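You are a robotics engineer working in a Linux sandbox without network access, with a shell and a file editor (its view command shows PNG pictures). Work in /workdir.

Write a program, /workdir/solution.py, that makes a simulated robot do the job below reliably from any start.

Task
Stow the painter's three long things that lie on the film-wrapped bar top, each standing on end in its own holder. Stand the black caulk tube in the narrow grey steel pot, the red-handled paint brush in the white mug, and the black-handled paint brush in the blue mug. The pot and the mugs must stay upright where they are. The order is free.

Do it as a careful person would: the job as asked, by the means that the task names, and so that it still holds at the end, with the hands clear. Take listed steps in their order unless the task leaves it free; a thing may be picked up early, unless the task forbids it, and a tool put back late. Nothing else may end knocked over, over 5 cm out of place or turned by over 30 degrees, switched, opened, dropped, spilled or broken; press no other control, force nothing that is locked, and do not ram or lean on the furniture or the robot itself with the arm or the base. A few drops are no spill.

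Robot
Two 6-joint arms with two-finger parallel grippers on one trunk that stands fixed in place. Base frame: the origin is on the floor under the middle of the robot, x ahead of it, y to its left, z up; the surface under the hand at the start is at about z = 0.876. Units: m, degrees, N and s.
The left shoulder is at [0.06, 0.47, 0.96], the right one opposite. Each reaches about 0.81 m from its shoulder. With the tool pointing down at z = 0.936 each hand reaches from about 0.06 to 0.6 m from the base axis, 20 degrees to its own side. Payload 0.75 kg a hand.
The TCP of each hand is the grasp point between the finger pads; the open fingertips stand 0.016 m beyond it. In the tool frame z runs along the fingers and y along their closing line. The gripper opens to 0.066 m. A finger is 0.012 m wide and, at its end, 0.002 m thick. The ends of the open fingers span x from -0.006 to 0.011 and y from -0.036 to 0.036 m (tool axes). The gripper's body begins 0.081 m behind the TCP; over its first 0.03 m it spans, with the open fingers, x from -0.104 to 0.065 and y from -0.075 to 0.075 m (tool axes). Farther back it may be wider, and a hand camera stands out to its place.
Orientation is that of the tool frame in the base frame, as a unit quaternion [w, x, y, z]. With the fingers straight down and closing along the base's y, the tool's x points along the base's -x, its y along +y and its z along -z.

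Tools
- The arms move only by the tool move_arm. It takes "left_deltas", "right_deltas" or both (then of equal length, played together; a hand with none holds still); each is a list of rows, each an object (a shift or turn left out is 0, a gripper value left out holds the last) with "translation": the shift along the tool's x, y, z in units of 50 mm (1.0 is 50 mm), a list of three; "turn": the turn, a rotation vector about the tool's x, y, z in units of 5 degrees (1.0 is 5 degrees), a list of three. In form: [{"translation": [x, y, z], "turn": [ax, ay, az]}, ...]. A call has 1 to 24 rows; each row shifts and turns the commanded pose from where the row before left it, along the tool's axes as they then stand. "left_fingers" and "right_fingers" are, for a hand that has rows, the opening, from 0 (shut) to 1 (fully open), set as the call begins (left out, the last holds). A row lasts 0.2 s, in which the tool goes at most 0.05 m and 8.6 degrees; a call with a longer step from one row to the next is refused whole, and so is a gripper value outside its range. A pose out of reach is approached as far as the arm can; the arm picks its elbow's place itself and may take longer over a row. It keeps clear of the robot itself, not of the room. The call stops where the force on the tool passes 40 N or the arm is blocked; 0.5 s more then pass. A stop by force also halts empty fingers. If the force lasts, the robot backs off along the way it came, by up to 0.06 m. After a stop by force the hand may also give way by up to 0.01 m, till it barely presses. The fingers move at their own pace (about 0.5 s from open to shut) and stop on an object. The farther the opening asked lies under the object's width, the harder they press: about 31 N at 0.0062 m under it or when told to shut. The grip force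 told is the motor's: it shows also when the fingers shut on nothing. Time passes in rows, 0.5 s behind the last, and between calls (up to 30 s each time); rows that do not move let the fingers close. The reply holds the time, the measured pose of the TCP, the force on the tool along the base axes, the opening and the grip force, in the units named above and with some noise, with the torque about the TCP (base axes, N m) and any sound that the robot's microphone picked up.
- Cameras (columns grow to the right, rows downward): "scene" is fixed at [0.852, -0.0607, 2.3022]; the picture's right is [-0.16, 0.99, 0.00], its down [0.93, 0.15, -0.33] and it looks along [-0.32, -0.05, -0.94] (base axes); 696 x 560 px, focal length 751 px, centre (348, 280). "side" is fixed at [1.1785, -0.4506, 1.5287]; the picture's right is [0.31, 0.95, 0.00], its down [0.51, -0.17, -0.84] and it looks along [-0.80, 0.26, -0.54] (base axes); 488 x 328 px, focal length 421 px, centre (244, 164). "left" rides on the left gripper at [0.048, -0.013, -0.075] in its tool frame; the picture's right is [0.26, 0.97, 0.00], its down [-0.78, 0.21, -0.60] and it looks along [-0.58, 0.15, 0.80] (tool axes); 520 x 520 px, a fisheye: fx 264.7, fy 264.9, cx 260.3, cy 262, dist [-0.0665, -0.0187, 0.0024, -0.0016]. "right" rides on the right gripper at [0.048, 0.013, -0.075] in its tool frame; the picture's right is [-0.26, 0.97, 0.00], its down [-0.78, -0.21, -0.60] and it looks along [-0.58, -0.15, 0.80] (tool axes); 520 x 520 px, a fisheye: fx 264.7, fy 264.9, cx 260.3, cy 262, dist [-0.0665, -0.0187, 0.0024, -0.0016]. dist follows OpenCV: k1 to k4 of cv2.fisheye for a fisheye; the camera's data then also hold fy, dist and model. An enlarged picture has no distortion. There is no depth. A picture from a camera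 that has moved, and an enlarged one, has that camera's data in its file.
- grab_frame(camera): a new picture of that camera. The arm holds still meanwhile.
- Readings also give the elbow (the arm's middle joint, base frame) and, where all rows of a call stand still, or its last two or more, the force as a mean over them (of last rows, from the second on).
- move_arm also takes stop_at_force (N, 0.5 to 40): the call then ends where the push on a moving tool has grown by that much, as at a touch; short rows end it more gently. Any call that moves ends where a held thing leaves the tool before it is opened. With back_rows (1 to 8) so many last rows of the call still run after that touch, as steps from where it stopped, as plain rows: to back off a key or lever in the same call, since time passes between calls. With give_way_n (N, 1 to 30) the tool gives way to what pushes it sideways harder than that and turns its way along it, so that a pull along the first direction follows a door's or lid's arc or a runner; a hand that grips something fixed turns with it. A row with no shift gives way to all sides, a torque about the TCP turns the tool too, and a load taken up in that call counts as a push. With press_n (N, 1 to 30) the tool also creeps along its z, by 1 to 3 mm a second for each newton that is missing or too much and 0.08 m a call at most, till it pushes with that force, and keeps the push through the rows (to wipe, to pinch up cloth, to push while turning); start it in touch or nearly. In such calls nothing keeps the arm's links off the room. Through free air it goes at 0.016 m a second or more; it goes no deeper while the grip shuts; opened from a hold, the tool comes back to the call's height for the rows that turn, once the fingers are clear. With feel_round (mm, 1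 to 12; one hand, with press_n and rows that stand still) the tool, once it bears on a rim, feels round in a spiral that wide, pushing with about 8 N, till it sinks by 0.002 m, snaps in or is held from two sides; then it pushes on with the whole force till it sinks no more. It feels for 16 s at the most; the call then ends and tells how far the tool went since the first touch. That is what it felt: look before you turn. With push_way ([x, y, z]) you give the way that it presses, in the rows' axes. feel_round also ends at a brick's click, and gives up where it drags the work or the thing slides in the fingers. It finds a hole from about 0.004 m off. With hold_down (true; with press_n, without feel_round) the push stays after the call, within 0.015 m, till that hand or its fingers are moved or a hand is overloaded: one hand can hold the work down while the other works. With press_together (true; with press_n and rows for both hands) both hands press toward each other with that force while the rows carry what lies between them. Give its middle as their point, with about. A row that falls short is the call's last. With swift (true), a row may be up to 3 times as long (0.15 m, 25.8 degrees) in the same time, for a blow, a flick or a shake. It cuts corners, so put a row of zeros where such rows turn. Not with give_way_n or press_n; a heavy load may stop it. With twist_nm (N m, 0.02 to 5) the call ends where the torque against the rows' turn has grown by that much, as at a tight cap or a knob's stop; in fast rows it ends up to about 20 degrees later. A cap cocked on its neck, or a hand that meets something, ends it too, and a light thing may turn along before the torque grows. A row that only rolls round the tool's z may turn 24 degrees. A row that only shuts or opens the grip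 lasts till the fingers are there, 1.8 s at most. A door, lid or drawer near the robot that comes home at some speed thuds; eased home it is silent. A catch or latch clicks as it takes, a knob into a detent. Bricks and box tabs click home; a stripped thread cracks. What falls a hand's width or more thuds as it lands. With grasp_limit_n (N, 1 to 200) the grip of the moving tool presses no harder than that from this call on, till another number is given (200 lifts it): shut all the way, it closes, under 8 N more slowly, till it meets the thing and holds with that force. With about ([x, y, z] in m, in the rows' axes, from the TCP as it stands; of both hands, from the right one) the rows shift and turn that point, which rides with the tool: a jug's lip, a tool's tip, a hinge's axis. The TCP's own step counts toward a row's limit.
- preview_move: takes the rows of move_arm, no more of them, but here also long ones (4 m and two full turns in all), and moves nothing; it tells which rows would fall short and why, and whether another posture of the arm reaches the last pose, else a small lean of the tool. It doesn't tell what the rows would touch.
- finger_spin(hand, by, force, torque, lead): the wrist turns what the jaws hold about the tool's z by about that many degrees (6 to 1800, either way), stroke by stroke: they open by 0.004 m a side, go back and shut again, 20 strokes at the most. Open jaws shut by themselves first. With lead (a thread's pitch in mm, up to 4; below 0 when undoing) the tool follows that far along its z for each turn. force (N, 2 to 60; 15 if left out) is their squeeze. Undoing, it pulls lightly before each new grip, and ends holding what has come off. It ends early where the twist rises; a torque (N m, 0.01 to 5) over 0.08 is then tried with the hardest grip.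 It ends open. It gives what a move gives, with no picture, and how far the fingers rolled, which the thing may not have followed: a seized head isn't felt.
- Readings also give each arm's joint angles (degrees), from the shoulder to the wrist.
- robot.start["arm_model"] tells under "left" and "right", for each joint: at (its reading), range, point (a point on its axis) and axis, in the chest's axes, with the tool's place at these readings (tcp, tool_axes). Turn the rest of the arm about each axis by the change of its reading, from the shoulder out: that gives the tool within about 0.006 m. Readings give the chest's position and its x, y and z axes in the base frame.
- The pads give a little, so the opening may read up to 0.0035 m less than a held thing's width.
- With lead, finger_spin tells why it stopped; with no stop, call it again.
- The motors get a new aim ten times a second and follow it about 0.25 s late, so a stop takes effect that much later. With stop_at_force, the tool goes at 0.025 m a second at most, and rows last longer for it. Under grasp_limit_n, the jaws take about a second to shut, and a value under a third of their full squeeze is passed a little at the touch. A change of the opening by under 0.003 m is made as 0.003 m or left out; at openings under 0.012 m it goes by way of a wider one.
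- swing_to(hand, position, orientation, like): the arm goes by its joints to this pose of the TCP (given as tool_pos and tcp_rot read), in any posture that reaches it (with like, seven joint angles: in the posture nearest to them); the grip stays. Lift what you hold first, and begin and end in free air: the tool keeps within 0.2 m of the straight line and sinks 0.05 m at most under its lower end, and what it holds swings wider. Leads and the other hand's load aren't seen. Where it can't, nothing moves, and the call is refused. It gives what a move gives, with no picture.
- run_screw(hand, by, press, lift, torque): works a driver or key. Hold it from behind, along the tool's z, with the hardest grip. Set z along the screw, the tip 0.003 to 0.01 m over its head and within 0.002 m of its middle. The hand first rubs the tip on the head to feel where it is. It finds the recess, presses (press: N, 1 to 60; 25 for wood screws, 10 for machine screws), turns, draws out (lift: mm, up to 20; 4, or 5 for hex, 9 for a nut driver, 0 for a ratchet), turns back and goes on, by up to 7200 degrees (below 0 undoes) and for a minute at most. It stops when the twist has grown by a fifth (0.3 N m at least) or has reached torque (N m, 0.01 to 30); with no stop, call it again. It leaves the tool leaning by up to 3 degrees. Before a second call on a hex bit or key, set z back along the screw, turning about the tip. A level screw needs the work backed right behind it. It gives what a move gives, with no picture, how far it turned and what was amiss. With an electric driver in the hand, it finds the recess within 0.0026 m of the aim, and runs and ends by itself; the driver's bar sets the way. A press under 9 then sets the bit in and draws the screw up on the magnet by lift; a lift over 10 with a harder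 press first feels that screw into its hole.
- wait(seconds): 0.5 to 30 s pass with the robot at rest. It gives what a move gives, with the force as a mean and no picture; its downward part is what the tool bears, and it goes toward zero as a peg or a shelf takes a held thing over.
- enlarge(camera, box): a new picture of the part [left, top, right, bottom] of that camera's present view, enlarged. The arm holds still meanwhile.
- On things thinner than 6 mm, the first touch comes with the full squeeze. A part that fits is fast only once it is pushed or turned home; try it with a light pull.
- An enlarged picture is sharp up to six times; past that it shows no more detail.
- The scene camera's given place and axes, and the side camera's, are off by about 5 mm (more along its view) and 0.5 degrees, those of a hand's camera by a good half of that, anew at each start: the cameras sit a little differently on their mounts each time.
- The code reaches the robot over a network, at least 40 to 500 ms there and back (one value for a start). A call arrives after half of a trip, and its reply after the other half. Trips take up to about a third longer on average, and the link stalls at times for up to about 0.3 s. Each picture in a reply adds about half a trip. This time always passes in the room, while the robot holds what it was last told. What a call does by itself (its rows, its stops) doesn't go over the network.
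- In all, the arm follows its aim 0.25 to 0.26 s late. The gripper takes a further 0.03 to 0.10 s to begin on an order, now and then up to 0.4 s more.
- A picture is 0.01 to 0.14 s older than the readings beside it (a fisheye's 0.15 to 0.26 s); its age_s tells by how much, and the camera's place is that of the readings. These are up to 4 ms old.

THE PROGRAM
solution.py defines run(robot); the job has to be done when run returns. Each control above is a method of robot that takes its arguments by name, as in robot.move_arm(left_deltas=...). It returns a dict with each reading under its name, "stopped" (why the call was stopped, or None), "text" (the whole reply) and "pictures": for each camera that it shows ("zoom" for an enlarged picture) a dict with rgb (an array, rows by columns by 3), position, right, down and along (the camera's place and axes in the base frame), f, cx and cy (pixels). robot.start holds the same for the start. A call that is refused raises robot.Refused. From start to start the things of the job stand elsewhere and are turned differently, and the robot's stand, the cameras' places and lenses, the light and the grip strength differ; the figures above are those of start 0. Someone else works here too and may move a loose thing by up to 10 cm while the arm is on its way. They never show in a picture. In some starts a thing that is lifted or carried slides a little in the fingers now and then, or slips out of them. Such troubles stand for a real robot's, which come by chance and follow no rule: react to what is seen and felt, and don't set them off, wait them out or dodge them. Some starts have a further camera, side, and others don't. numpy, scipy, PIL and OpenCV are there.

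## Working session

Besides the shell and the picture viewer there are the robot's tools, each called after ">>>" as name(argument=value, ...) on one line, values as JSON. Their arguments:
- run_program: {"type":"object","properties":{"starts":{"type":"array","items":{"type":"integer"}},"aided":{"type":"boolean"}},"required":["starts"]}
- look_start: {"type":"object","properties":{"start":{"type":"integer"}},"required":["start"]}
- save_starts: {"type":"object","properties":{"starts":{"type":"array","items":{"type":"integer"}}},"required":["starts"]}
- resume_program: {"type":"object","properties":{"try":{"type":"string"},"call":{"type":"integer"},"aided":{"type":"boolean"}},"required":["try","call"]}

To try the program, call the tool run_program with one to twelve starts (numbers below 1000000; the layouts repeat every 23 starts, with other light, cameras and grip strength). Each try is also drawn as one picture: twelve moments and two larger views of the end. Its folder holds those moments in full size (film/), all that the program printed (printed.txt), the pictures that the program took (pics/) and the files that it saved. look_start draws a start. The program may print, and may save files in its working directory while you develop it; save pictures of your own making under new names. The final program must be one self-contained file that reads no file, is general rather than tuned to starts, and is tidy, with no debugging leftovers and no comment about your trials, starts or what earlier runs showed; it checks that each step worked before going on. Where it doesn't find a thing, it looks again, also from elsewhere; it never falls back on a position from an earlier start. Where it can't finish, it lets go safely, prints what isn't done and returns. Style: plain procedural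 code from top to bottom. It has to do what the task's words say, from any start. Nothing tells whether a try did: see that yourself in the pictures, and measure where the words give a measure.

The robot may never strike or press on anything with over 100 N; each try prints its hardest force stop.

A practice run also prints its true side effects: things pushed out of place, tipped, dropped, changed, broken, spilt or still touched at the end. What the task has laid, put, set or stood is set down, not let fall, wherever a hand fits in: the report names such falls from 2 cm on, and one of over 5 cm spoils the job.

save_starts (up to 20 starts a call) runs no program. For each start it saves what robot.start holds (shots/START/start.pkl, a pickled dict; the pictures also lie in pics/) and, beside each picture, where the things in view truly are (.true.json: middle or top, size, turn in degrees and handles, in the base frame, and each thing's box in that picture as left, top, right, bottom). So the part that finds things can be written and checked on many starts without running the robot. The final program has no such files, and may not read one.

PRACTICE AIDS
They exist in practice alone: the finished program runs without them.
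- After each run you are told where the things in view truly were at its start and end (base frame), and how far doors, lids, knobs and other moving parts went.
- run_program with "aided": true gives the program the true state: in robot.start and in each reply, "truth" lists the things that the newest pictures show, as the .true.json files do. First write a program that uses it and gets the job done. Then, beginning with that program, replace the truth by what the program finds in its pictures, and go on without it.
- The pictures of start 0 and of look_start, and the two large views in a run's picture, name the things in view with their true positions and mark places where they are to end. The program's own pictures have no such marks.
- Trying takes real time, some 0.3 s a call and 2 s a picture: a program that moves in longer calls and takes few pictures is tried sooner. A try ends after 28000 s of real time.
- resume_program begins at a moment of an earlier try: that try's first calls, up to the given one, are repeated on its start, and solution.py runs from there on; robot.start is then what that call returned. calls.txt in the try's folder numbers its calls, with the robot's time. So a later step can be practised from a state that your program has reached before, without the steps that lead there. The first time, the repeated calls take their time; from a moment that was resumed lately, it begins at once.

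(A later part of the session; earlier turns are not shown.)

```bash
cd /workdir/work; sed -n 420,780p main.py
```

```text
        poses = [posed('broom', centre, unit(heading(a) - 1.15 * EZ)) for a in np.radians(np.arange(-90, 91, 5))]
        guesses += [pose for _, pose in slide(view, 'broom', centre, (0.2, 0.2), poses, 2)]
    return best_fit([view], 'broom', guesses, (0.015, 0.015, 0.015, 0.1, 0.1, 0))


# ---------------------------------------------------------------- the arms

def shoulder(hand):
    return np.array([0.06, -0.47 * SIDE[hand], 0.96])


def forward(hand, q):
    """The tool's poses and the elbow's places for an array of joint angles."""
    base = spin(EZ, SIDE[hand] * q[..., 0])
    elbow = shoulder(hand) + UPPER_ARM * (base @ spin(EY, q[..., 1] + ELBOW_OFFSET))[..., 2]
    fore = base @ spin(EY, q[..., 1] + q[..., 2])
    R = fore @ spin(EZ, SIDE[hand] * q[..., 3]) @ spin(EY, q[..., 4]) @ spin(EZ, SIDE[hand] * q[..., 5])
    return frame(R, elbow + FOREARM * fore[..., 2] + WRIST * R[..., 2]), elbow


def inverse(hand, T):
    """The joint angles for an array of tool poses. A pose out of reach gives a straight elbow."""
    w = T[..., :3, 3] - WRIST * T[..., :3, 2] - shoulder(hand)
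    d = np.clip(np.linalg.norm(w, axis=-1), 0.05, UPPER_ARM + FOREARM - 1e-6)
    swing, pitch = np.arctan2(w[..., 1], w[..., 0]), np.arctan2(np.hypot(w[..., 0], w[..., 1]), w[..., 2])
    upper = pitch - np.arccos((UPPER_ARM ** 2 + d * d - FOREARM ** 2) / (2 * UPPER_ARM * d)) - ELBOW_OFFSET
    fore = pitch + np.arccos((FOREARM ** 2 + d * d - UPPER_ARM ** 2) / (2 * FOREARM * d))
    M = np.swapaxes(spin(EZ, swing) @ spin(EY, fore), -1, -2) @ T[..., :3, :3]
    return np.stack([SIDE[hand] * swing, upper, fore - upper, SIDE[hand] * np.arctan2(M[..., 1, 2], M[..., 0, 2]),
                     np.arccos(np.clip(M[..., 2, 2], -1, 1)), SIDE[hand] * np.arctan2(M[..., 2, 1], -M[..., 2, 0])], -1)


def slack(q):
    """How far each joint is from its limits. The wrist bends less with the gripper's motor on the inside."""
    room = np.minimum(q - LOW, HIGH - q)
    room[..., 4] = np.minimum(room[..., 4], HIGH[4] - 0.45 * np.maximum(-np.cos(q[..., 5]), 0) - q[..., 4])
    return room


def tool_pose(job, hand):
    w, x, y, z = job.now[hand + '_tcp_rot']
    return frame(Rotation.from_quat([x, y, z, w]).as_matrix(), job.now[hand + '_tool_pos'])


def joint_angles(job, hand):
    return np.radians(np.delete(job.now[hand + '_joint angles'], 2))


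def links(job, hand):
    """The arm as it stands, as cylinders: start, end, radius."""
    tool, elbow = forward(hand, joint_angles(job, hand))
    wrist, tip, motor, camera = place(tool, np.array([[0, 0, -WRIST], [0, 0, 0.02], [-0.115, 0, -0.1], [0.07, 0, -0.1]]))
    return [(shoulder(hand), elbow, 0.05), (elbow, wrist, 0.045), (wrist, tip, 0.045), (motor, camera, 0.04),
            (*place(tool, np.array([[0, -0.08, -0.085], [0, 0.08, -0.085]])), 0.035)]


# ---------------------------------------------------------------- planning

def obstacles(job, hand, but=()):
    """What the hand has to keep clear of, as cylinders: start, end, radius."""
    found = [(place(pose, x * EX + z0 * EZ), place(pose, x * EX + z1 * EZ), radius)
             for kind, pose in job.poses.items() if kind not in but for z0, z1, radius, x in BODY[kind]]
    for other in SIDE:
        found.append((shoulder(other) - 0.15 * EZ, shoulder(other) + 0.03 * EZ, 0.075))
        if other != hand:
            found += [(a, b, radius + 0.02) for a, b, radius in links(job, other)]
    return found


def load_balls(kind, grip):
    """Balls in the tool frame that cover a held thing."""
    return np.array([[*place(inv(grip), z * EZ), radius] for z0, z1, radius, _ in BODY[kind]
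                     for z in np.linspace(z0 + radius / 2, z1 - radius / 2, int((z1 - z0) / 0.03) + 1)])


def carried(tools, balls):
    return balls[:, :3] @ np.swapaxes(tools[..., :3, :3], -1, -2) + tools[..., None, :3, 3]


def clearance(centres, radii, cylinders):
    """The least gap between the balls and the cylinders."""
    least = np.full(centres.shape[:-1], 1.0)
    for a, b, radius in cylinders:
        d, length = centres - a, np.linalg.norm(b - a)
        along = d @ (b - a) / length
        out = np.sqrt(np.maximum(np.einsum('...i,...i', d, d) - along ** 2, 0)) - radius
        beyond = np.abs(along - length / 2) - length / 2
        gap = np.hypot(np.maximum(out, 0), np.maximum(beyond, 0)) + np.minimum(np.maximum(out, beyond), 0)
        least = np.minimum(least, gap)
    return (least - radii).min(-1)


def straying(job, centres, radii):
    """How far the balls reach into unknown room: past the outermost things on the bar, or behind the arms."""
    ys = [key_point(kind, pose)[1] for kind, pose in job.poses.items()] or [0]
    past = np.maximum(min(ys) - 0.04 - centres[..., 1], centres[..., 1] - max(ys) - 0.07) + radii
    return np.maximum(np.minimum(past, centres[..., 0] + radii - 0.45), radii - centres[..., 0]).clip(0).max(-1)


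def hazard(job, hand, q, cylinders, load=None):
    """For an array of postures: a cost for strain and closeness, the least gap and the least joint slack."""
    tools, elbow = forward(hand, q)
    balls = HAND if load is None else np.vstack([HAND, load])
    wrist = tools[..., :3, 3] - WRIST * tools[..., :3, 2]
    centres = np.concatenate([carried(tools, balls), np.stack([elbow, (elbow + wrist) / 2], -2)], -2)
    radii = np.append(balls[:, 3], (0.045, 0.04))
    gap = clearance(centres[..., :-2, :], radii[:-2], cylinders)
    gap = np.minimum(gap, clearance(centres[..., -1:, :], radii[-1:], cylinders))
    gap = np.minimum(gap, (centres[..., 2] - radii).min(-1) - TOP + 0.02 * (load is None))
    room = slack(q)
    strain = np.exp(-np.maximum(room / np.radians([5, 4, 6, 6, 7, 6]), -3)).sum(-1)
    strain += 0.4 * np.exp((np.radians(45) - q[..., 2]) / np.radians(14))
    cost = strain + 3 * np.exp(-np.maximum(gap, -0.04) / 0.013) + (straying(job, centres, radii) / 0.02) ** 2
    return cost, gap, room.min(-1)


def sequence_cost(job, hand, tools, cylinders):
    """The cost of sequences of tool poses (second last array axes) that straight moves will join."""
    q = inverse(hand, tools)
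    cost, gap, room = hazard(job, hand, q, cylinders)
    jump = np.abs(np.diff(q, axis=-2)).max((-1, -2))
    return np.where((room.min(-1) > 0) & (gap.min(-1) > 0) & (jump < 1), cost.mean(-1) + jump ** 2, np.inf)


def grip_for(kind, tilt):
    """The tool's pose in the thing's frame, with the fingers tilted toward its foot."""
    return frame(np.stack([EZ, EY, -EX], -1), GRIP_AT[kind] * EZ) @ turn(-tilt * EY) @ shift(-GRIP_DEPTH[kind] * EZ)


def raised(hand, tool, height):
    """The tool's pose that much higher, leaning away from the shoulder where the reach calls for it."""
    tool = shift(height * EZ) @ tool
    axis = unit(np.cross(tool[:3, 3] - shoulder(hand), EZ))
    leaning = np.array([turn(axis * lean, tool[:3, 3]) @ tool for lean in np.radians(np.arange(0, 36, 3))])
    return leaning[np.argmax(np.minimum(inverse(hand, leaning)[:, 2], np.radians(36)))]


def pick_cost(job, hand, kind, pose, grip):
    tools = np.array([raised(hand, pose @ grip, height) for height in (LOOK, LOOK / 2, 0)])
    leaned = np.linalg.norm(difference(tools[-1], pose @ grip)[1])
    return sequence_cost(job, hand, tools, obstacles(job, hand, [kind])) + 8 * leaned


def seat_for(kind, azimuth, lean):
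    """The thing's pose in its holder's frame: the hand comes from azimuth, and the thing leans toward it.

    A leaning thing stands off the middle, so that it has only a little way to tip till it rests on the rim.
    """
    face = heading(azimuth)
    axis = np.cos(lean) * EZ + np.sin(lean) * face
    return posed(kind, FLOOR[HOME[kind]] * EZ + 0.012 * np.sign(lean) * face + KEY[kind] * axis, axis, face)


def peek(hand, kind):
    """The tool's step aside that lets its camera see the holder past a thick thing."""
    return shift(np.array([0, 0.055 * SIDE[hand], -0.025]) * (kind == 'tube'))


def best_seat(job, hand, kind, grip):
    """The cheapest way to stand a thing, gripped like this, in its holder: cost and seat."""
    holder = HOME[kind]
    leans = [0] if kind == 'tube' else np.radians([6.5, -6.5])
    seats = np.array([seat_for(kind, a, lean) for a in np.radians(np.arange(0, 360, 4)) for lean in leans])
    seated = shift(job.poses[holder][:3, 3]) @ seats @ grip
    over = shift((LENGTH[holder] + HOVER) * EZ) @ seated
    tools = np.stack([over @ peek(hand, kind), over, shift(0.06 * EZ) @ seated, seated, seated @ shift(-BACK_OFF * EZ)], 1)
    cost = sequence_cost(job, hand, tools, obstacles(job, hand, [kind, holder]))
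    cost += 0.3 * (seated[:, 2, 2] > -0.05)
    return cost.min(), seats[cost.argmin()]


def best_grip(job, kind, pose):
    """The cheapest way to take a thing lying at pose to its holder, or else to take it at all: cost, hand and grip."""
    options = []
    for hand, tilt in itertools.product(SIDE, TILTS):
        grip = grip_for(kind, np.radians(tilt))
        cost = pick_cost(job, hand, kind, pose, grip) + ((tilt - 15) / 20) ** 2
        if np.isfinite(cost):
            cost += min(best_seat(job, hand, kind, grip)[0], 50)
        options.append((cost, hand, grip))
    return min(options, key=lambda option: option[0])


def free_spots(job, hand, kind):
    """Lying poses for a thing that are clear of the others and within the part of the bar known to be there."""
    known = cv2.convexHull(np.array(job.ground, np.float32))
    cylinders, balls = obstacles(job, hand, [kind]), load_balls(kind, np.eye(4))
    spots = np.array([posed(kind, np.array([x, y, LEVEL[kind]]), heading(a)) for x in np.arange(0.33, 0.7, 0.04)
                      for y in np.arange(-0.48, 0.5, 0.04) for a in np.radians(np.arange(0, 360, 30))])
    spots = spots[clearance(carried(spots, balls), balls[:, 3], cylinders) > 0.015]
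    return [spot for spot in spots if all(cv2.pointPolygonTest(known, end[:2].tolist(), True) > 0.01
                                          for end in place(spot, np.outer([0, 0.21], EZ)))]


def route(job, hand, goal, load=None, but=()):
    """Tool poses along a smooth curve of the joints that keeps clear of everything."""
    start, end = joint_angles(job, hand), inverse(hand, goal)
    cylinders, rng = obstacles(job, hand, but), np.random.default_rng(0)
    _, gaps, rooms = hazard(job, hand, np.array([start, end]), cylinders, load)
    least_gap, least_room = min(0.02, gaps.min() - 0.002), min(0, rooms[0])

    def curves(bends, count):
        t = (1 - np.cos(np.linspace(0, np.pi, count)[:, None])) / 2
        return start + t * (end - start) + sum(4 * t ** (k + 1) * (1 - t) ** (3 - k) * bends[:, None, k] for k in range(3))

    def costs(bends):
        q = curves(bends, 30)
        tips = forward(hand, q)[0][..., :3, 3]
        cost, gap, _ = hazard(job, hand, q, cylinders, load)
        cost = cost.mean(-1) + 0.3 * cost[:, 6:-6].max(-1) + 300 * (least_gap - gap.min(-1)).clip(0)
        cost += 1.2 * (np.diff(q, axis=1) ** 2).sum((1, 2)) + 2 * np.linalg.norm(np.diff(tips, axis=1), axis=-1).sum(-1)
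        if load is not None:
            cost += (((tips[:, [0, -1], 0].min() - 0.02 - tips[..., 0]).clip(0) / 0.05) ** 2).mean(-1)
        return cost

    for width in (0.5, 1, 1.5):
        elite, spread = np.zeros((1, 3, 6)), width * np.tile([0.6, 0.6, 0.8, 1.0, 0.8, 1.0], (3, 1))
        for _ in range(10):
            bends = np.vstack([elite, elite.mean(0) + spread * rng.standard_normal((160, 3, 6))])
            elite = bends[np.argsort(costs(bends))[:16]]
            spread = 0.4 * spread + 0.6 * elite.std(0)
        q = curves(elite[:1], 300)[0]
        _, gap, room = hazard(job, hand, q, cylinders, load)
        if gap.min() > least_gap - 0.003 and room.min() > least_room - 0.03:
            return forward(hand, q)[0]
    raise Setback('no clear way for the %s arm' % hand)


# ---------------------------------------------------------------- moving

def follow(job, hand, poses, pace):
    """Move along poses that begin where the tool stands. Tells whether it went the whole way."""
    steps = [difference(a, b) for a, b in zip(poses, poses[1:])]
    effort = np.cumsum([0] + [max(np.linalg.norm(d) / 0.025, np.linalg.norm(w) / 0.1) for d, w in steps]) / pace
    marks = np.searchsorted(effort, np.linspace(0, effort[-1], int(effort[-1]) + 2))
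    steps = [difference(poses[a], poses[b]) for a, b in zip(marks, marks[1:])]
    rows = [{'translation': (d / 0.05).tolist(), 'turn': (np.degrees(w) / 5).tolist()} for d, w in steps] + [STILL]
    for first in range(0, len(rows), 24):
        job.now = job.robot.move_arm(**{hand + '_deltas': rows[first:first + 24]})
        if job.held and job.now[hand + '_width'] < 0.006:
            kind, job.held = job.held, None
            job.missing.add(kind)
            raise Setback('the %s slipped out of the fingers' % NAME[kind])
        if job.now['stopped']:
            return False
    return True


def move(job, hand, goal, pace):
    """Move straight to goal."""
    start = tool_pose(job, hand)
    d, w = difference(start, goal)
    return follow(job, hand, [start @ shift(t * d) @ turn(t * w) for t in np.linspace(0, 1, 80)], pace)


def settle(job, hand, goal, tolerance, pace=0.5):
    """Move straight to goal, and go on adding what the soft, sticking joints fall short by. Returns the rest."""
    added = np.zeros(3)
    for count in range(8):
        tool = tool_pose(job, hand)
        miss = (goal - tool)[:3, 3]
        added += miss * (count > 0)
        close = np.linalg.norm(miss * [1, 1, 0.5]) < tolerance
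        if close and np.linalg.norm(difference(tool, goal)[1]) < 8 * tolerance or np.linalg.norm(added) > 0.045:
            break
        move(job, hand, goal, pace)
    return np.linalg.norm(miss)


def travel(job, hand, goal, load=None, but=()):
    for pace in (1, 0.6, 0.4, 0.3):
        if follow(job, hand, route(job, hand, goal, load, but), pace):
            break
    if np.linalg.norm(difference(tool_pose(job, hand), goal)[0]) > 0.06 or settle(job, hand, goal, 0.006) > 0.025:
        raise Setback('the %s hand did not get where it should' % hand)


def creep(job, hand, goal, tolerance, tip=np.zeros(3), way=-1):
    """Go down (or up) to goal in short steps, keeping the tip, a point in the tool frame, plumb with its goal.

    Returns how far short it ends. It stops at a touch from below, and where the hand does not follow at all.
    """
    trail, touch = 0, False
    for _ in range(50):
        tool = tool_pose(job, hand)
        miss = place(goal, tip) - place(tool, tip)
        aside, short = np.linalg.norm(miss[:2]), way * miss[2]
        if aside < tolerance and short < 0.002 + min(trail, 0.03) / 5 or touch or trail > 0.06:
            break
        step = np.clip(short + 0.002, 0, 4 * tolerance) * (aside < 1.5 * tolerance)
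        move(job, hand, shift(way * (step - short) * EZ) @ goal, 0.25)
        gone = way * (tool_pose(job, hand) - tool)[2, 3]
        trail = max(trail + step - gone, 0)
        touch = way < 0 and job.now[hand + '_force'][2] > TOUCH and gone < 0.002 + step / 2
    return short


def ease(job, hand):
    """Raise the aim till the hand no longer presses down."""
    for _ in range(6):
        force = job.now[hand + '_force'][2]
        if force < 3:
            break
        move(job, hand, shift(max(force / 2500, 0.003) * EZ) @ tool_pose(job, hand), 0.25)


def set_fingers(job, hand, opening):
    for _ in range(3):
        job.now = job.robot.move_arm(**{hand + '_deltas': [STILL] * 4, hand + '_fingers': opening})
        if not job.now['stopped']:
            break


def let_go(job, hand):
    """Open the fingers and draw them straight back."""
    job.held = None
    set_fingers(job, hand, 1)
    settle(job, hand, tool_pose(job, hand) @ shift(-BACK_OFF * EZ), 0.008, pace=0.4)


def park(job, hand):
    """Bring an empty hand back over the robot's own platform, out of the cameras' way."""
    if tool_pose(job, hand)[2, 3] < TOP + 0.07:
        let_go(job, hand)
    elif job.now[hand + '_width'] < 0.06:
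        set_fingers(job, hand, 1)
    goal = frame(spin(EZ, SIDE[hand]) @ np.diag([-1, 1, -1]), (0.14, -0.2 * SIDE[hand], 1.1))
    if np.linalg.norm(difference(tool_pose(job, hand), goal)[0]) > 0.03:
        travel(job, hand, goal)


# ---------------------------------------------------------------- looking

def grab(job, camera):
    return prepare(job.robot.grab_frame(camera=camera)['pictures'][camera])


def without_gripper(job, hand, view):
    finger = FINGER + job.now[hand + '_width'] / 2 * EY
    for corners in (finger, finger * [1, -1, 1], RAIL):
        view = hiding(view, place(tool_pose(job, hand), corners), 3)
    return view


def hand_view(job, hand):
    """A picture from the hand's camera, less what the gripper itself covers."""
    return without_gripper(job, hand, grab(job, hand))


def close_view(job, hand, view, point, radius):
    """An enlarged part of the hand camera's view: what lies within radius of point."""
    half = radius * view['f'] / np.linalg.norm(point - view['position'])
    middle = np.clip(project(view, point), half, len(view['rgb']) - half)
    box = np.concatenate([middle - half, middle + half]).astype(int).tolist()
    return without_gripper(job, hand, prepare(job.robot.enlarge(camera=hand, box=box)['pictures']['zoom']))


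def fixed_view(job, camera):
    """A picture from a fixed camera, less what the arms cover."""
    view = grab(job, camera)
    if camera == 'scene':
```

```bash
cd /workdir/work; sed -n 780,1100p main.py; cat harness.py; cat lg.py; cat ov.py; cat pr.sh
```

```text
    if camera == 'scene':
        view['position'] = view['position'] + job.offset
    cube = np.array(list(itertools.product((-0.8, 0.8), repeat=3)))
    for a, b, radius in links(job, 'left') + links(job, 'right'):
        view = hiding(view, np.vstack([a + radius * cube, b + radius * cube]))
    return view


def search_near(view, kind, pose, half, leeway):
    """Look for a thing within half of where it was."""
    if kind in BORE:
        return find_holder(view, kind, [key_point(kind, pose)], half, leeway)
    angles = np.arctan2(pose[1, 2], pose[0, 2]) + np.radians(np.arange(-12, 13, 4))
    return find_lying(view, kind, key_point(kind, pose), (half, half), angles, leeway)


def search_bar(view, kind):
    """Look for a thing anywhere on the bar."""
    if kind in BORE:
        centres = [np.array([x, y, LEVEL[kind]]) for x in np.arange(0.3, 0.8, 0.14) for y in np.arange(-0.63, 0.64, 0.14)]
        return find_holder(view, kind, centres, 0.07, 0.003)
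    return find_lying(view, kind, np.array([0.52, 0, LEVEL[kind]]), (0.28, 0.68), np.radians(np.arange(0, 360, 4)), 0.003)


def survey(job, view, kinds=KINDS):
    """Bring the places of these things up to date, and note which are missing. Tells whether one has moved."""
    def note(kind, pose):
        job.poses[kind] = with_handle(view, kind, pose) if kind in ('blue', 'white') else pose
        job.missing.discard(kind)
        job.ground += [point[:2] for point in place(pose, np.outer([0, 0.21 * (kind in HOME)], EZ))]
        return hiding_thing(view, kind, pose)

    before = dict(job.poses)
    kinds = [kind for kind in KINDS if kind in kinds and kind != job.held
             and not any(kind in (thing, HOME[thing]) for thing in job.stowed)]
    for kind in set(KINDS) - set(kinds) - job.missing:
        view = hiding_thing(view, kind, job.poses[kind])
    for kind in kinds:
        if kind not in job.missing and trace(view, kind, before[kind], 0.002)['usable'].mean() > 0.65:
            level = shift((LEVEL[kind] - key_point(kind, before[kind])[2]) * EZ)
            score, pose = search_near(view, kind, level @ before[kind], 0.02, 0.003)
            if score > SURE:
                view = note(kind, pose)
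            else:
                job.missing.add(kind)
    for kind in kinds:
        if kind in job.missing:
            score, pose = search_bar(view, kind)
            if score > SURE:
                view = note(kind, pose)
    if 'broom' not in job.poses:
        score, pose = find_broom(view)
        if score > SURE:
            job.poses['broom'] = pose
    return any(np.linalg.norm((before[kind] - job.poses[kind])[:3, 3]) > 0.02 for kind in before)


def find_things(job):
    """Survey the bar with both arms out of the way, and look from elsewhere for whatever is missing."""
    for hand in SIDE:
        park(job, hand)
    view = fixed_view(job, 'scene')
    for kind in list(job.stowed):
        if search_bar(view, kind)[0] > SURE + 0.08:
            job.stowed.remove(kind)
            job.missing |= {kind, HOME[kind]}
    survey(job, view)
    if job.missing and 'side' in job.robot.start['pictures']:
        survey(job, fixed_view(job, 'side'), job.missing)
    for hand, aside in itertools.product(SIDE, (0.12, 0.32)):
        if job.missing:
            outward = turn(np.radians(-50) * EY) @ frame(np.diag([1, -1, -1]))
            travel(job, hand, shift([0.4, -aside * SIDE[hand], 1.2]) @ outward)
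            survey(job, hand_view(job, hand), job.missing)
            park(job, hand)


def find_again(job, view, kind):
    """A thing's pose as a hand's camera sees it, provided that it is still about where it was."""
    score, pose = search_near(view, kind, job.poses[kind], 0.05, 0.012)
    moved = np.linalg.norm((key_point(kind, pose) - key_point(kind, job.poses[kind]))[:2])
    if score > 0.35 and moved < 0.03 + 0.005 * job.setbacks:
        return pose
    job.missing.add(kind)
    survey(job, view, [kind])
    raise Setback('the %s is not where it was' % NAME[kind])


def correct_scene(job, kind, pose):
    """The hand's camera has found a thing at pose: put the scene camera's error right by it."""
    error = (key_point(kind, pose) - key_point(kind, job.poses[kind])) * [1, 1, 0]
    if np.linalg.norm(job.offset + error) < 0.035:
        job.offset = job.offset + error
        job.poses = {other: shift(error) @ job.poses[other] for other in job.poses}


def held_pose(job, hand):
    return tool_pose(job, hand) @ inv(job.grip)


def see_held(job, hand, view):
    """Measure the grip as it is now: the thing may have slid or swung in the fingers. Tells whether it was seen."""
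    kind, tool = job.held, tool_pose(job, hand)
    swung = [tool @ inv(grip_for(kind, tilt)) for tilt in np.radians(np.arange(-25, 36, 5))]
    if kind == 'tube':
        # The yellow ring fixes the upper end; only an enlarged picture shows the foot's thin edge well.
        ring = RING * EZ + RADIUS[kind] * np.array([heading(a) for a in np.linspace(-1, 1, 15)])
        guesses = [max((pose @ shift(slid * EZ) for slid in np.arange(-0.06, 0.03, 0.002)),
                       key=lambda guess: colour_share(view, place(guess, ring), 'yellow') or 0) for pose in swung]
        _, pose = best_fit([view], kind, guesses, (0.004, 0.003, 0.004, 0.02, 0.05, 0), COARSE[2:])
        for radius, swing in ((0.08, 16), (0.04, 2)):
            views = [view, close_view(job, hand, view, pose[:3, 3], radius)]
            guesses = [pose @ turn(a * EY, RING * EZ) for a in np.radians(np.arange(-swing, swing + 1))]
            score, pose = best_fit(views, kind, guesses, (0.003, 0.003, 0.003, 0.02, 0.02, 0), FINE)
        score *= colour_share(view, place(pose, ring), 'yellow') or 0
    else:
        guesses = [pose @ shift(slid * EZ) for pose in swung for slid in np.arange(-0.03, 0.035, 0.01)]
        score, pose = best_fit([view], kind, guesses, (0.004, 0.003, 0.008, 0.03, 0.08, 0.05))
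    if score > 0.2:
        job.poses[kind], job.grip = pose, inv(pose) @ tool
    return score > 0.2


def unmoved(job, hand, view, tolerance):
    """Whether the held thing's edges next to the camera are still where the known grip puts them."""
    edge = trace(view, job.held, held_pose(job, hand), 0.004)
    near = (edge['points'][:, 2] > GRIP_AT[job.held] - 0.02) & (edge['strength'] > 0.5)
    return near.sum() > 4 and np.median(np.abs(edge['offset'] / edge['scale'])[near]) < tolerance


def see_holder(job, hand, view, pose, freedom):
    """The held thing's holder in an enlarged picture: its likeness and its pose."""
    holder = HOME[job.held]
    close = close_view(job, hand, view, key_point(holder, pose) - 0.015 * EZ, RADIUS[holder] + 0.025)
    close = hiding_thing(close, job.held, held_pose(job, hand))
    return best_fit([close], holder, [pose], freedom, (0.008, 0.005) + FINE)


def see_standing(job, hand, kind, pose):
    """Whether a thing stands in its holder, which the hand's camera saw at pose. Notes how it leans."""
    holder, view = HOME[kind], hand_view(job, hand)
    _, pose = best_fit([hiding_thing(view, kind, job.poses[kind])], holder, [pose], (0.006, 0.006, 0.002, 0.01, 0.01, 0))
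    face, guesses = job.poses[kind][:3, 0] @ pose[:3, :3], []
    reach, leans = (0.003, [2]) if kind == 'tube' else (BORE[holder] - 0.008, [8, 16, 24, 32])
    for a, lean in itertools.product(np.radians(np.arange(0, 360, 20)), np.radians(leans)):
        axis = np.cos(lean) * EZ + np.sin(lean) * heading(a)
        foot = FLOOR[holder] * EZ + (reach - (LENGTH[holder] - FLOOR[holder]) * np.tan(lean)) * heading(a)
        guesses.append(pose @ posed(kind, foot + KEY[kind] * axis, axis, face))
    score, thing = best_fit([hiding_thing(view, holder, pose)], kind, guesses, (0.005, 0.005, 0.005, 0.05, 0.05, 0.3))
    seat = inv(pose) @ thing
    job.poses[kind] = shift(job.poses[holder][:3, 3]) @ seat
    return score > 0.25 and seat[2, 3] < 0.03 and np.linalg.norm(seat[:2, 3]) < BORE[holder] + 0.01


# ---------------------------------------------------------------- the steps

def pick(job, hand, kind, grip):
    """Take a lying thing and lift it."""
    travel(job, hand, raised(hand, job.poses[kind] @ grip, LOOK))
    if survey(job, fixed_view(job, 'scene')):
        raise Setback('something on the bar was moved')
    pose = find_again(job, hand_view(job, hand), kind)
    for height in (0.06, 0.03, 0):
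        pose = posed(kind, key_point(kind, pose), unit(pose[:3, 2] * [1, 1, 0]))
        if height:
            settle(job, hand, raised(hand, pose @ grip, height), 0.003)
            score, seen = search_near(hand_view(job, hand), kind, pose, 0.015, 0.012)
            if score < 0.27 or np.linalg.norm(key_point(kind, seen) - key_point(kind, pose)) > 0.014:
                raise Setback('the %s is not where it was' % NAME[kind])
            pose = seen
    correct_scene(job, kind, pose)
    if creep(job, hand, pose @ grip, 0.002) > 0.012:
        raise Setback('the fingers do not get down round the %s' % NAME[kind])
    ease(job, hand)
    set_fingers(job, hand, 0)
    if abs(job.now[hand + '_width'] - 2 * RADIUS[kind] + 0.002) > 0.007:
        raise Setback('the fingers missed the %s' % NAME[kind])
    job.held, job.grip = kind, grip
    tool, load = tool_pose(job, hand), load_balls(kind, grip)
    lifts = np.array([raised(hand, shift(aside * heading(a)) @ tool, 0.06)
                      for aside in (0, 0.015) for a in np.radians(np.arange(0, 360, 45))])
    costs = hazard(job, hand, inverse(hand, lifts), obstacles(job, hand, [kind]), load)[0]
    settle(job, hand, lifts[costs.argmin()], 0.006, pace=0.4)
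    see_held(job, hand, hand_view(job, hand))


def carry(job, hand):
    """Bring the held thing upright over its holder. Returns the seat, and the holder's pose as the hand sees it."""
    kind, holder, grip = job.held, HOME[job.held], job.grip
    job.poses[kind] = held_pose(job, hand)
    survey(job, fixed_view(job, 'scene'))
    cost, seat = best_seat(job, hand, kind, grip)
    if not np.isfinite(cost):
        raise Setback('the %s hand does not reach the %s' % (hand, NAME[holder]))
    over = shift(job.poses[holder][:3, 3] + (LENGTH[holder] + HOVER) * EZ) @ seat @ grip @ peek(hand, kind)
    travel(job, hand, over, load_balls(kind, grip), [kind])
    view = hand_view(job, hand)
    if not see_held(job, hand, view):
        raise Setback('the %s is not seen where the fingers should hold it' % NAME[kind])
    slid, swung = map(np.linalg.norm, difference(grip, job.grip))
    if slid > 0.012 or swung > np.radians(6):
        raise Setback('the %s moved in the fingers' % NAME[kind])
    if survey(job, fixed_view(job, 'scene')):
        raise Setback('something on the bar was moved')
    pose = find_again(job, hiding_thing(view, kind, job.poses[kind]), holder)
    return seat, see_holder(job, hand, view, pose, (0.004, 0.004, 0.006, 0.03, 0.03, 0))[1]


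def insert(job, hand, seat, pose):
    """Lower the held thing into its holder till it stands on the bottom, or take it out again.

    Returns the holder's pose as last seen.
    """
    def goal_for(gap):
        height = place(inv(pose) @ tool_pose(job, hand), tip)[2] - FLOOR[holder]
        return shift((depth + gap - height) * EZ) @ pose @ shift(height * EZ) @ seat @ job.grip

    kind, holder, tip = job.held, HOME[job.held], inv(job.grip)[:3, 3]
    depth = LENGTH[holder] - FLOOR[holder]
    for gap, tolerance in STAGES[kind]:
        if creep(job, hand, goal_for(gap), tolerance, tip) > 0.01:
            break
        view = hand_view(job, hand)
        score, seen = see_holder(job, hand, view, pose, (0.004, 0.004, 3e-4, 0.001, 0.001, 0))
        if score > 0.3 and unmoved(job, hand, view, 0.7 * tolerance):
            pose = seen
        elif gap > 0 or score < 0.2 and gap > -0.04:
            break
    else:
        if creep(job, hand, goal_for(-depth - 0.006), 0.003, tip) < 0.018:
            return pose
    creep(job, hand, goal_for(HOVER), 0.003, tip, way=1)
    raise Setback('the %s did not go into the %s' % (NAME[kind], NAME[holder]))


def release(job, hand):
    """Ease the push on a thing that has been set down, and let go of it."""
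    job.poses[job.held] = held_pose(job, hand)
    ease(job, hand)
    let_go(job, hand)


def stand(job, hand):
    """Stand the held thing in its holder, and check that it stays there."""
    kind = job.held
    seat, pose = carry(job, hand)
    try:
        pose = insert(job, hand, seat, pose)
        release(job, hand)
    except Setback:
        if job.held:
            raise
        let_go(job, hand)
    if not see_standing(job, hand, kind, pose):
        job.missing.add(kind)
        raise Setback('the %s is not seen standing in the %s' % (NAME[kind], NAME[HOME[kind]]))
    job.missing.discard(kind)
    job.stowed.append(kind)


def lay_down(job, hand):
    """Lay the held thing on a free part of the bar, if possible where it can be taken to its holder from."""
    kind, load = job.held, load_balls(job.held, job.grip)
    options = []
    for spot in free_spots(job, hand, kind):
        cost = pick_cost(job, hand, kind, spot, job.grip)
        if np.isfinite(cost):
            options.append((cost, spot))
    options = sorted(options, key=lambda option: option[0])[:40]
    options = [(cost + min(best_grip(job, kind, spot)[0], 99), spot) for cost, spot in options]
    for _, spot in sorted(options, key=lambda option: option[0])[:4]:
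        try:
            travel(job, hand, raised(hand, spot @ job.grip, 0.05), load, [kind])
            settle(job, hand, shift(0.025 * EZ) @ spot @ job.grip, 0.004)
            break
        except Setback:
            if not job.held:
                raise
    tool = tool_pose(job, hand)
    creep(job, hand, shift((TOP - tool[2, 3]) * EZ) @ tool, 0.003)
    job.missing.add(kind)
    release(job, hand)


def run(robot):
    job = SimpleNamespace(robot=robot, now=robot.start, poses={}, missing=set(KINDS), ground=[],
                          offset=np.zeros(3), held=None, grip=None, stowed=[], setbacks=0)
    picks, patience = dict.fromkeys(HOME, 0), 0
    for count in range(50):
        try:
            if job.held and patience > 0 and count < 40:
                patience -= 1
                stand(job, hand)
                job.setbacks = 0
            elif job.held:
                lay_down(job, hand)
            else:
                find_things(job)
                left = [kind for kind in HOME if kind not in job.stowed and picks[kind] < 5
                        and not job.missing & {kind, HOME[kind]}]
                if not left or count >= 40:
                    break
                kind = min(left, key=lambda kind: picks[kind] // 2)
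                picks[kind], patience = picks[kind] + 1, 6
                cost, hand, grip = best_grip(job, kind, job.poses[kind])
                if not np.isfinite(cost):
                    raise Setback('neither hand can get at the %s' % NAME[kind])
                pick(job, hand, kind, grip)
        except (Setback, robot.Refused) as setback:
            job.setbacks += 1
            print('Setback: %s.' % setback)
    for kind in HOME:
        done = 'Done' if kind in job.stowed else 'NOT done'
        print('%s: the %s in the %s.' % (done, NAME[kind], NAME[HOME[kind]]))


# ======================= development harness
import pickle as _pickle, traceback as _tb
_LOG = []
def _f(x, n=1): return np.array2string(np.round(np.asarray(x, float), n), separator=',', suppress_small=True).replace(' ', '')
def _pp(kind, p): return '%s ax%s' % (_f(key_point(kind, p) * 1000, 0), _f(p[:3, 2], 3))
class _R:
    def __init__(s, r): s.r, s.start, s.Refused, s.n, s.pic = r, r.start, r.Refused, 0, 0
    def __getattr__(s, name):
        def f(**kw):
            out = getattr(s.r, name)(**kw); s.n += 1
            _LOG.append(('call', s.n, name, kw, {k: v for k, v in out.items() if k != 'pictures'},
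                         {c: {k: (cv2.imencode('.png', v)[1] if k == 'rgb' else v) for k, v in p.items()} for c, p in out.get('pictures', {}).items()}))
            if name == 'move_arm':
                h = 'left' if 'left_deltas' in kw else 'right'
                extra = {k: v for k, v in kw.items() if 'deltas' not in k}
                if extra or out['stopped'] or 'reach' in out['text'] or _VERBOSE:
                    print('  #%d t%.0f %s rows %d %s pos %s F %s w %.4f %s %s' % (s.n, out['time_s'], h, len(kw[h + '_deltas']), extra, _f(np.array(out[h + '_tool_pos']) * 1000), _f(out[h + '_force'], 0), out[h + '_width'], out['stopped'] or '', [l for l in out['text'].split('\n') if 'reach' in l] or ''))
            elif name == 'grab_frame': print('  #%d picture %s' % (s.n, kw['camera']))
            return out
        return f
_VERBOSE = False
def _wrap(name, show):
    g = globals().get(name)
    if g is None: return
    def f(*a, **k):
        out = g(*a, **k)
        try: show(a, out)
        except Exception as e: print('show', name, repr(e))
        return out
    globals()[name] = f
def _s1(a, o):
    _LOG.append(('fit', a[1], o[0], o[1]))
    if 'dist' in a[0] or o[0] < 0.6 or np.linalg.norm((o[1] - a[2])[:2, 3]) > 0.006: print('    near %s %.2f %s' % (a[1], o[0], _pp(a[1], o[1])))
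_wrap('search_near', _s1)
_QUIET = [0]
_wrap('search_bar', lambda a, o: print('    bar %s %.2f %s' % (a[1], o[0], _pp(a[1], o[1]))))
_wrap('find_broom', lambda a, o: print('    broom %.2f %s' % (o[0], _pp('broom', o[1]))))
def _s2(a, o):
    job, kind = a[0], a[0].held; g = job.grip; p = job.poses[kind]; sc = likeness(a[2], kind, p); _LOG.append(('held', kind, sc, p))
    print('    held %s %s %.2f/%.2f tcp in thing %s tilt %.1f side %.1f foot %s ax %s' % (kind, o, sc, _LAST[-1][0], _f(g[:3, 3] * 1000), np.degrees(np.arcsin(-g[2, 2])), np.degrees(np.arcsin(g[2, 1])), _f(p[:3, 3] * 1000), _f(p[:3, 2], 3)))
_wrap('see_held', _s2)
_LAST = []
_wrap('best_fit', lambda a, o: _LAST.append(o))
def _s5(a, o):
    job = a[0]; e = trace(a[2], job.held, held_pose(job, a[1]), 0.004); near = (e['points'][:, 2] > GRIP_AT[job.held] - 0.02) & (e['strength'] > 0.5)
    print('    unmoved', o, 'n %d median %.2f mm' % (near.sum(), 1000 * np.median(np.abs(e['offset'] / e['scale'])[near])))
_wrap('unmoved', _s5)
_wrap('creep', lambda a, o: print('    CREEP short %.1f Fz %.0f' % (o * 1000, a[0].now[a[1] + '_force'][2])))
_wrap('best_grip', lambda a, o: a[0].held or print('PLAN %s cost %.2f %s tilt %.0f' % (a[1], o[0], o[1], np.degrees(np.arcsin(-o[2][2, 2])))))
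_wrap('correct_scene', lambda a, o: print('    offset', _f(a[0].offset * 1000)))
def _s4(a, o):
    job, kind = a[0], a[0].held; o = o[1]; p = tool_pose(job, a[1]) @ inv(job.grip); rel = inv(o) @ p
    _LOG.append(('held', kind, 0, p)); _LOG.append(('fit', HOME[kind], _LAST[-1][0], o))
    print('    SIGHT %.2f holder %s foot in holder %s ax %s' % (_LAST[-1][0], _pp(HOME[kind], o), _f(rel[:3, 3] * 1000), _f(rel[:3, 2], 3)))
_wrap('see_holder', _s4)
def _s3(a, o):
    kind = a[2]; _LOG.append(('fit', HOME[kind], *_LAST[-2])); _LOG.append(('held', kind, *_LAST[-1])); rel = inv(_LAST[-2][1]) @ _LAST[-1][1]
    print('    STAND', kind, o, 'holder %.2f thing %.2f foot %s ax %s' % (_LAST[-2][0], _LAST[-1][0], _f(rel[:3, 3] * 1000), _f(rel[:3, 2], 2)))
_wrap('see_standing', _s3)
_run = run
def run(robot):
    _LOG.append(('call', 0, 'start', {}, {k: v for k, v in robot.start.items() if k != 'pictures'}, {}))
    try: _run(_R(robot))
    except Exception: print(_tb.format_exc())
    finally:
        for e in _LOG[::-1]:
            if e[0] == 'call' and e[4].get('truth'):
                for t in e[4]['truth']:
                    if 'tilt' in t: print('END', t['name'], t['centre'], 'tilt', t['tilt'], t['foot_top_z'])
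                break
        _pickle.dump(_LOG, open('log.pkl', 'wb'))
import pickle,sys,glob
from ov import *
def rundir(n):
    n=str(n)
    if ':' in n:
        a,b=n.split(':'); return f'/workdir/runs/{int(a):03d}_start{b}'
    return glob.glob(f'/workdir/runs/{int(n):03d}_*')[0]
def read(n):
    """list of dicts: n, cam, view (masked), now, truth, fits"""
    L=pickle.load(open(rundir(n)+'/log.pkl','rb')); out=[]; now={}
    for e in L:
        if e[0]=='call':
            now={**now,**e[4]}
            for c,p in e[5].items():
                p=dict(p,rgb=cv2.imdecode(p['rgb'],1))
                out.append(dict(n=e[1],cam=c,pic=p,now=now,truth=e[4].get('truth'),fits=[]))
        elif out: out[-1]['fits'].append(e)
    return out
def job_of(e):
    class R:
        def grab_frame(s,camera): return {'pictures':{camera:e['pic']}}
    return SimpleNamespace(robot=R(),now=e['now'],poses={},offset=np.zeros(3),held=None,stowed=[],missing=set(),ground=[],setbacks=0)
def view_of(e):
    if e['cam']=='zoom': return prepare(e['pic'])
    return hand_view(job_of(e),e['cam']) if e['cam'] in SIDE else fixed_view(job_of(e),e['cam'])
if __name__=='__main__':
    E=read(sys.argv[1]); want=[int(a) for a in sys.argv[4:]]
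    ims=[];lab=[]
    for e in E:
        if (want and e['n'] not in want) or (not want and e['cam'] in ('scene','side')): continue
        ims.append(overlay(view_of(e),[(f[1],f[3],(0,255,0) if f[0]=='fit' else (255,0,255)) for f in e['fits']],2))
        lab.append(f"{e['n']} "+' '.join(f'{f[1]} {f[2]:.2f}' for f in e['fits']))
    sheet(ims,int(sys.argv[2]),int(sys.argv[3]),'a.png',lab)
from main import *
def overlay(v,items,scale=3,box=None,edges=False,span=0.003):
    im=cv2.resize(v['rgb'],None,fx=scale,fy=scale,interpolation=cv2.INTER_CUBIC)
    if 'clear' in v:
        m=cv2.resize(v['clear'],None,fx=scale,fy=scale,interpolation=cv2.INTER_NEAREST)<0.5
        im[m]=(im[m]*0.7+np.array([0,40,70])).astype(np.uint8)
    allp=[]
    for kind,pose,*c in items:
        _,at,n,_=drawn(v,kind,pose,lambda X:project(v,X))
        for a in at: cv2.circle(im,tuple(np.rint((a+0.5)*scale-0.5).astype(int).clip(-9999,9999).tolist()),2,c[0] if c else (0,255,0),-1)
        allp.append(at)
    if box=='auto':
        p=np.vstack(allp); c=(p.min(0)+p.max(0))/2; h=max((p.max(0)-p.min(0)).max()/2*1.2,20)
        M=np.array([[1,0,-(c[0]-h)*scale],[0,1,-(c[1]-h)*scale]]); im=cv2.warpAffine(im,M,(int(2*h*scale),)*2)
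    return im
def sheet(ims,cols,size,path,labels=None):
    ims=[cv2.resize(i,(size,size),interpolation=cv2.INTER_AREA) for i in ims]
    if labels:
        for i,l in zip(ims,labels): cv2.putText(i,str(l),(4,16),0,0.5,(255,255,0),1)
    while len(ims)%cols: ims.append(ims[0]*0)
    cv2.imwrite(path,np.vstack([np.hstack(ims[k:k+cols]) for k in range(0,len(ims),cols)])[...,::-1])
#!/bin/bash
# pr.sh RUN START : compact log
grep -v -E "^    near (blue|white|pot|red|black|tube) .*@|picture scene|^PLAN.*XX" ../runs/$(printf %03d $1)_start$2/printed.txt | sed -E 's/ \(the readings are from after the stop\).*//; s/stopped in row ([0-9]+) \((left|right) hand\): the force on the tool passed its limit at/STOP r\1/' | cut -c1-170
```

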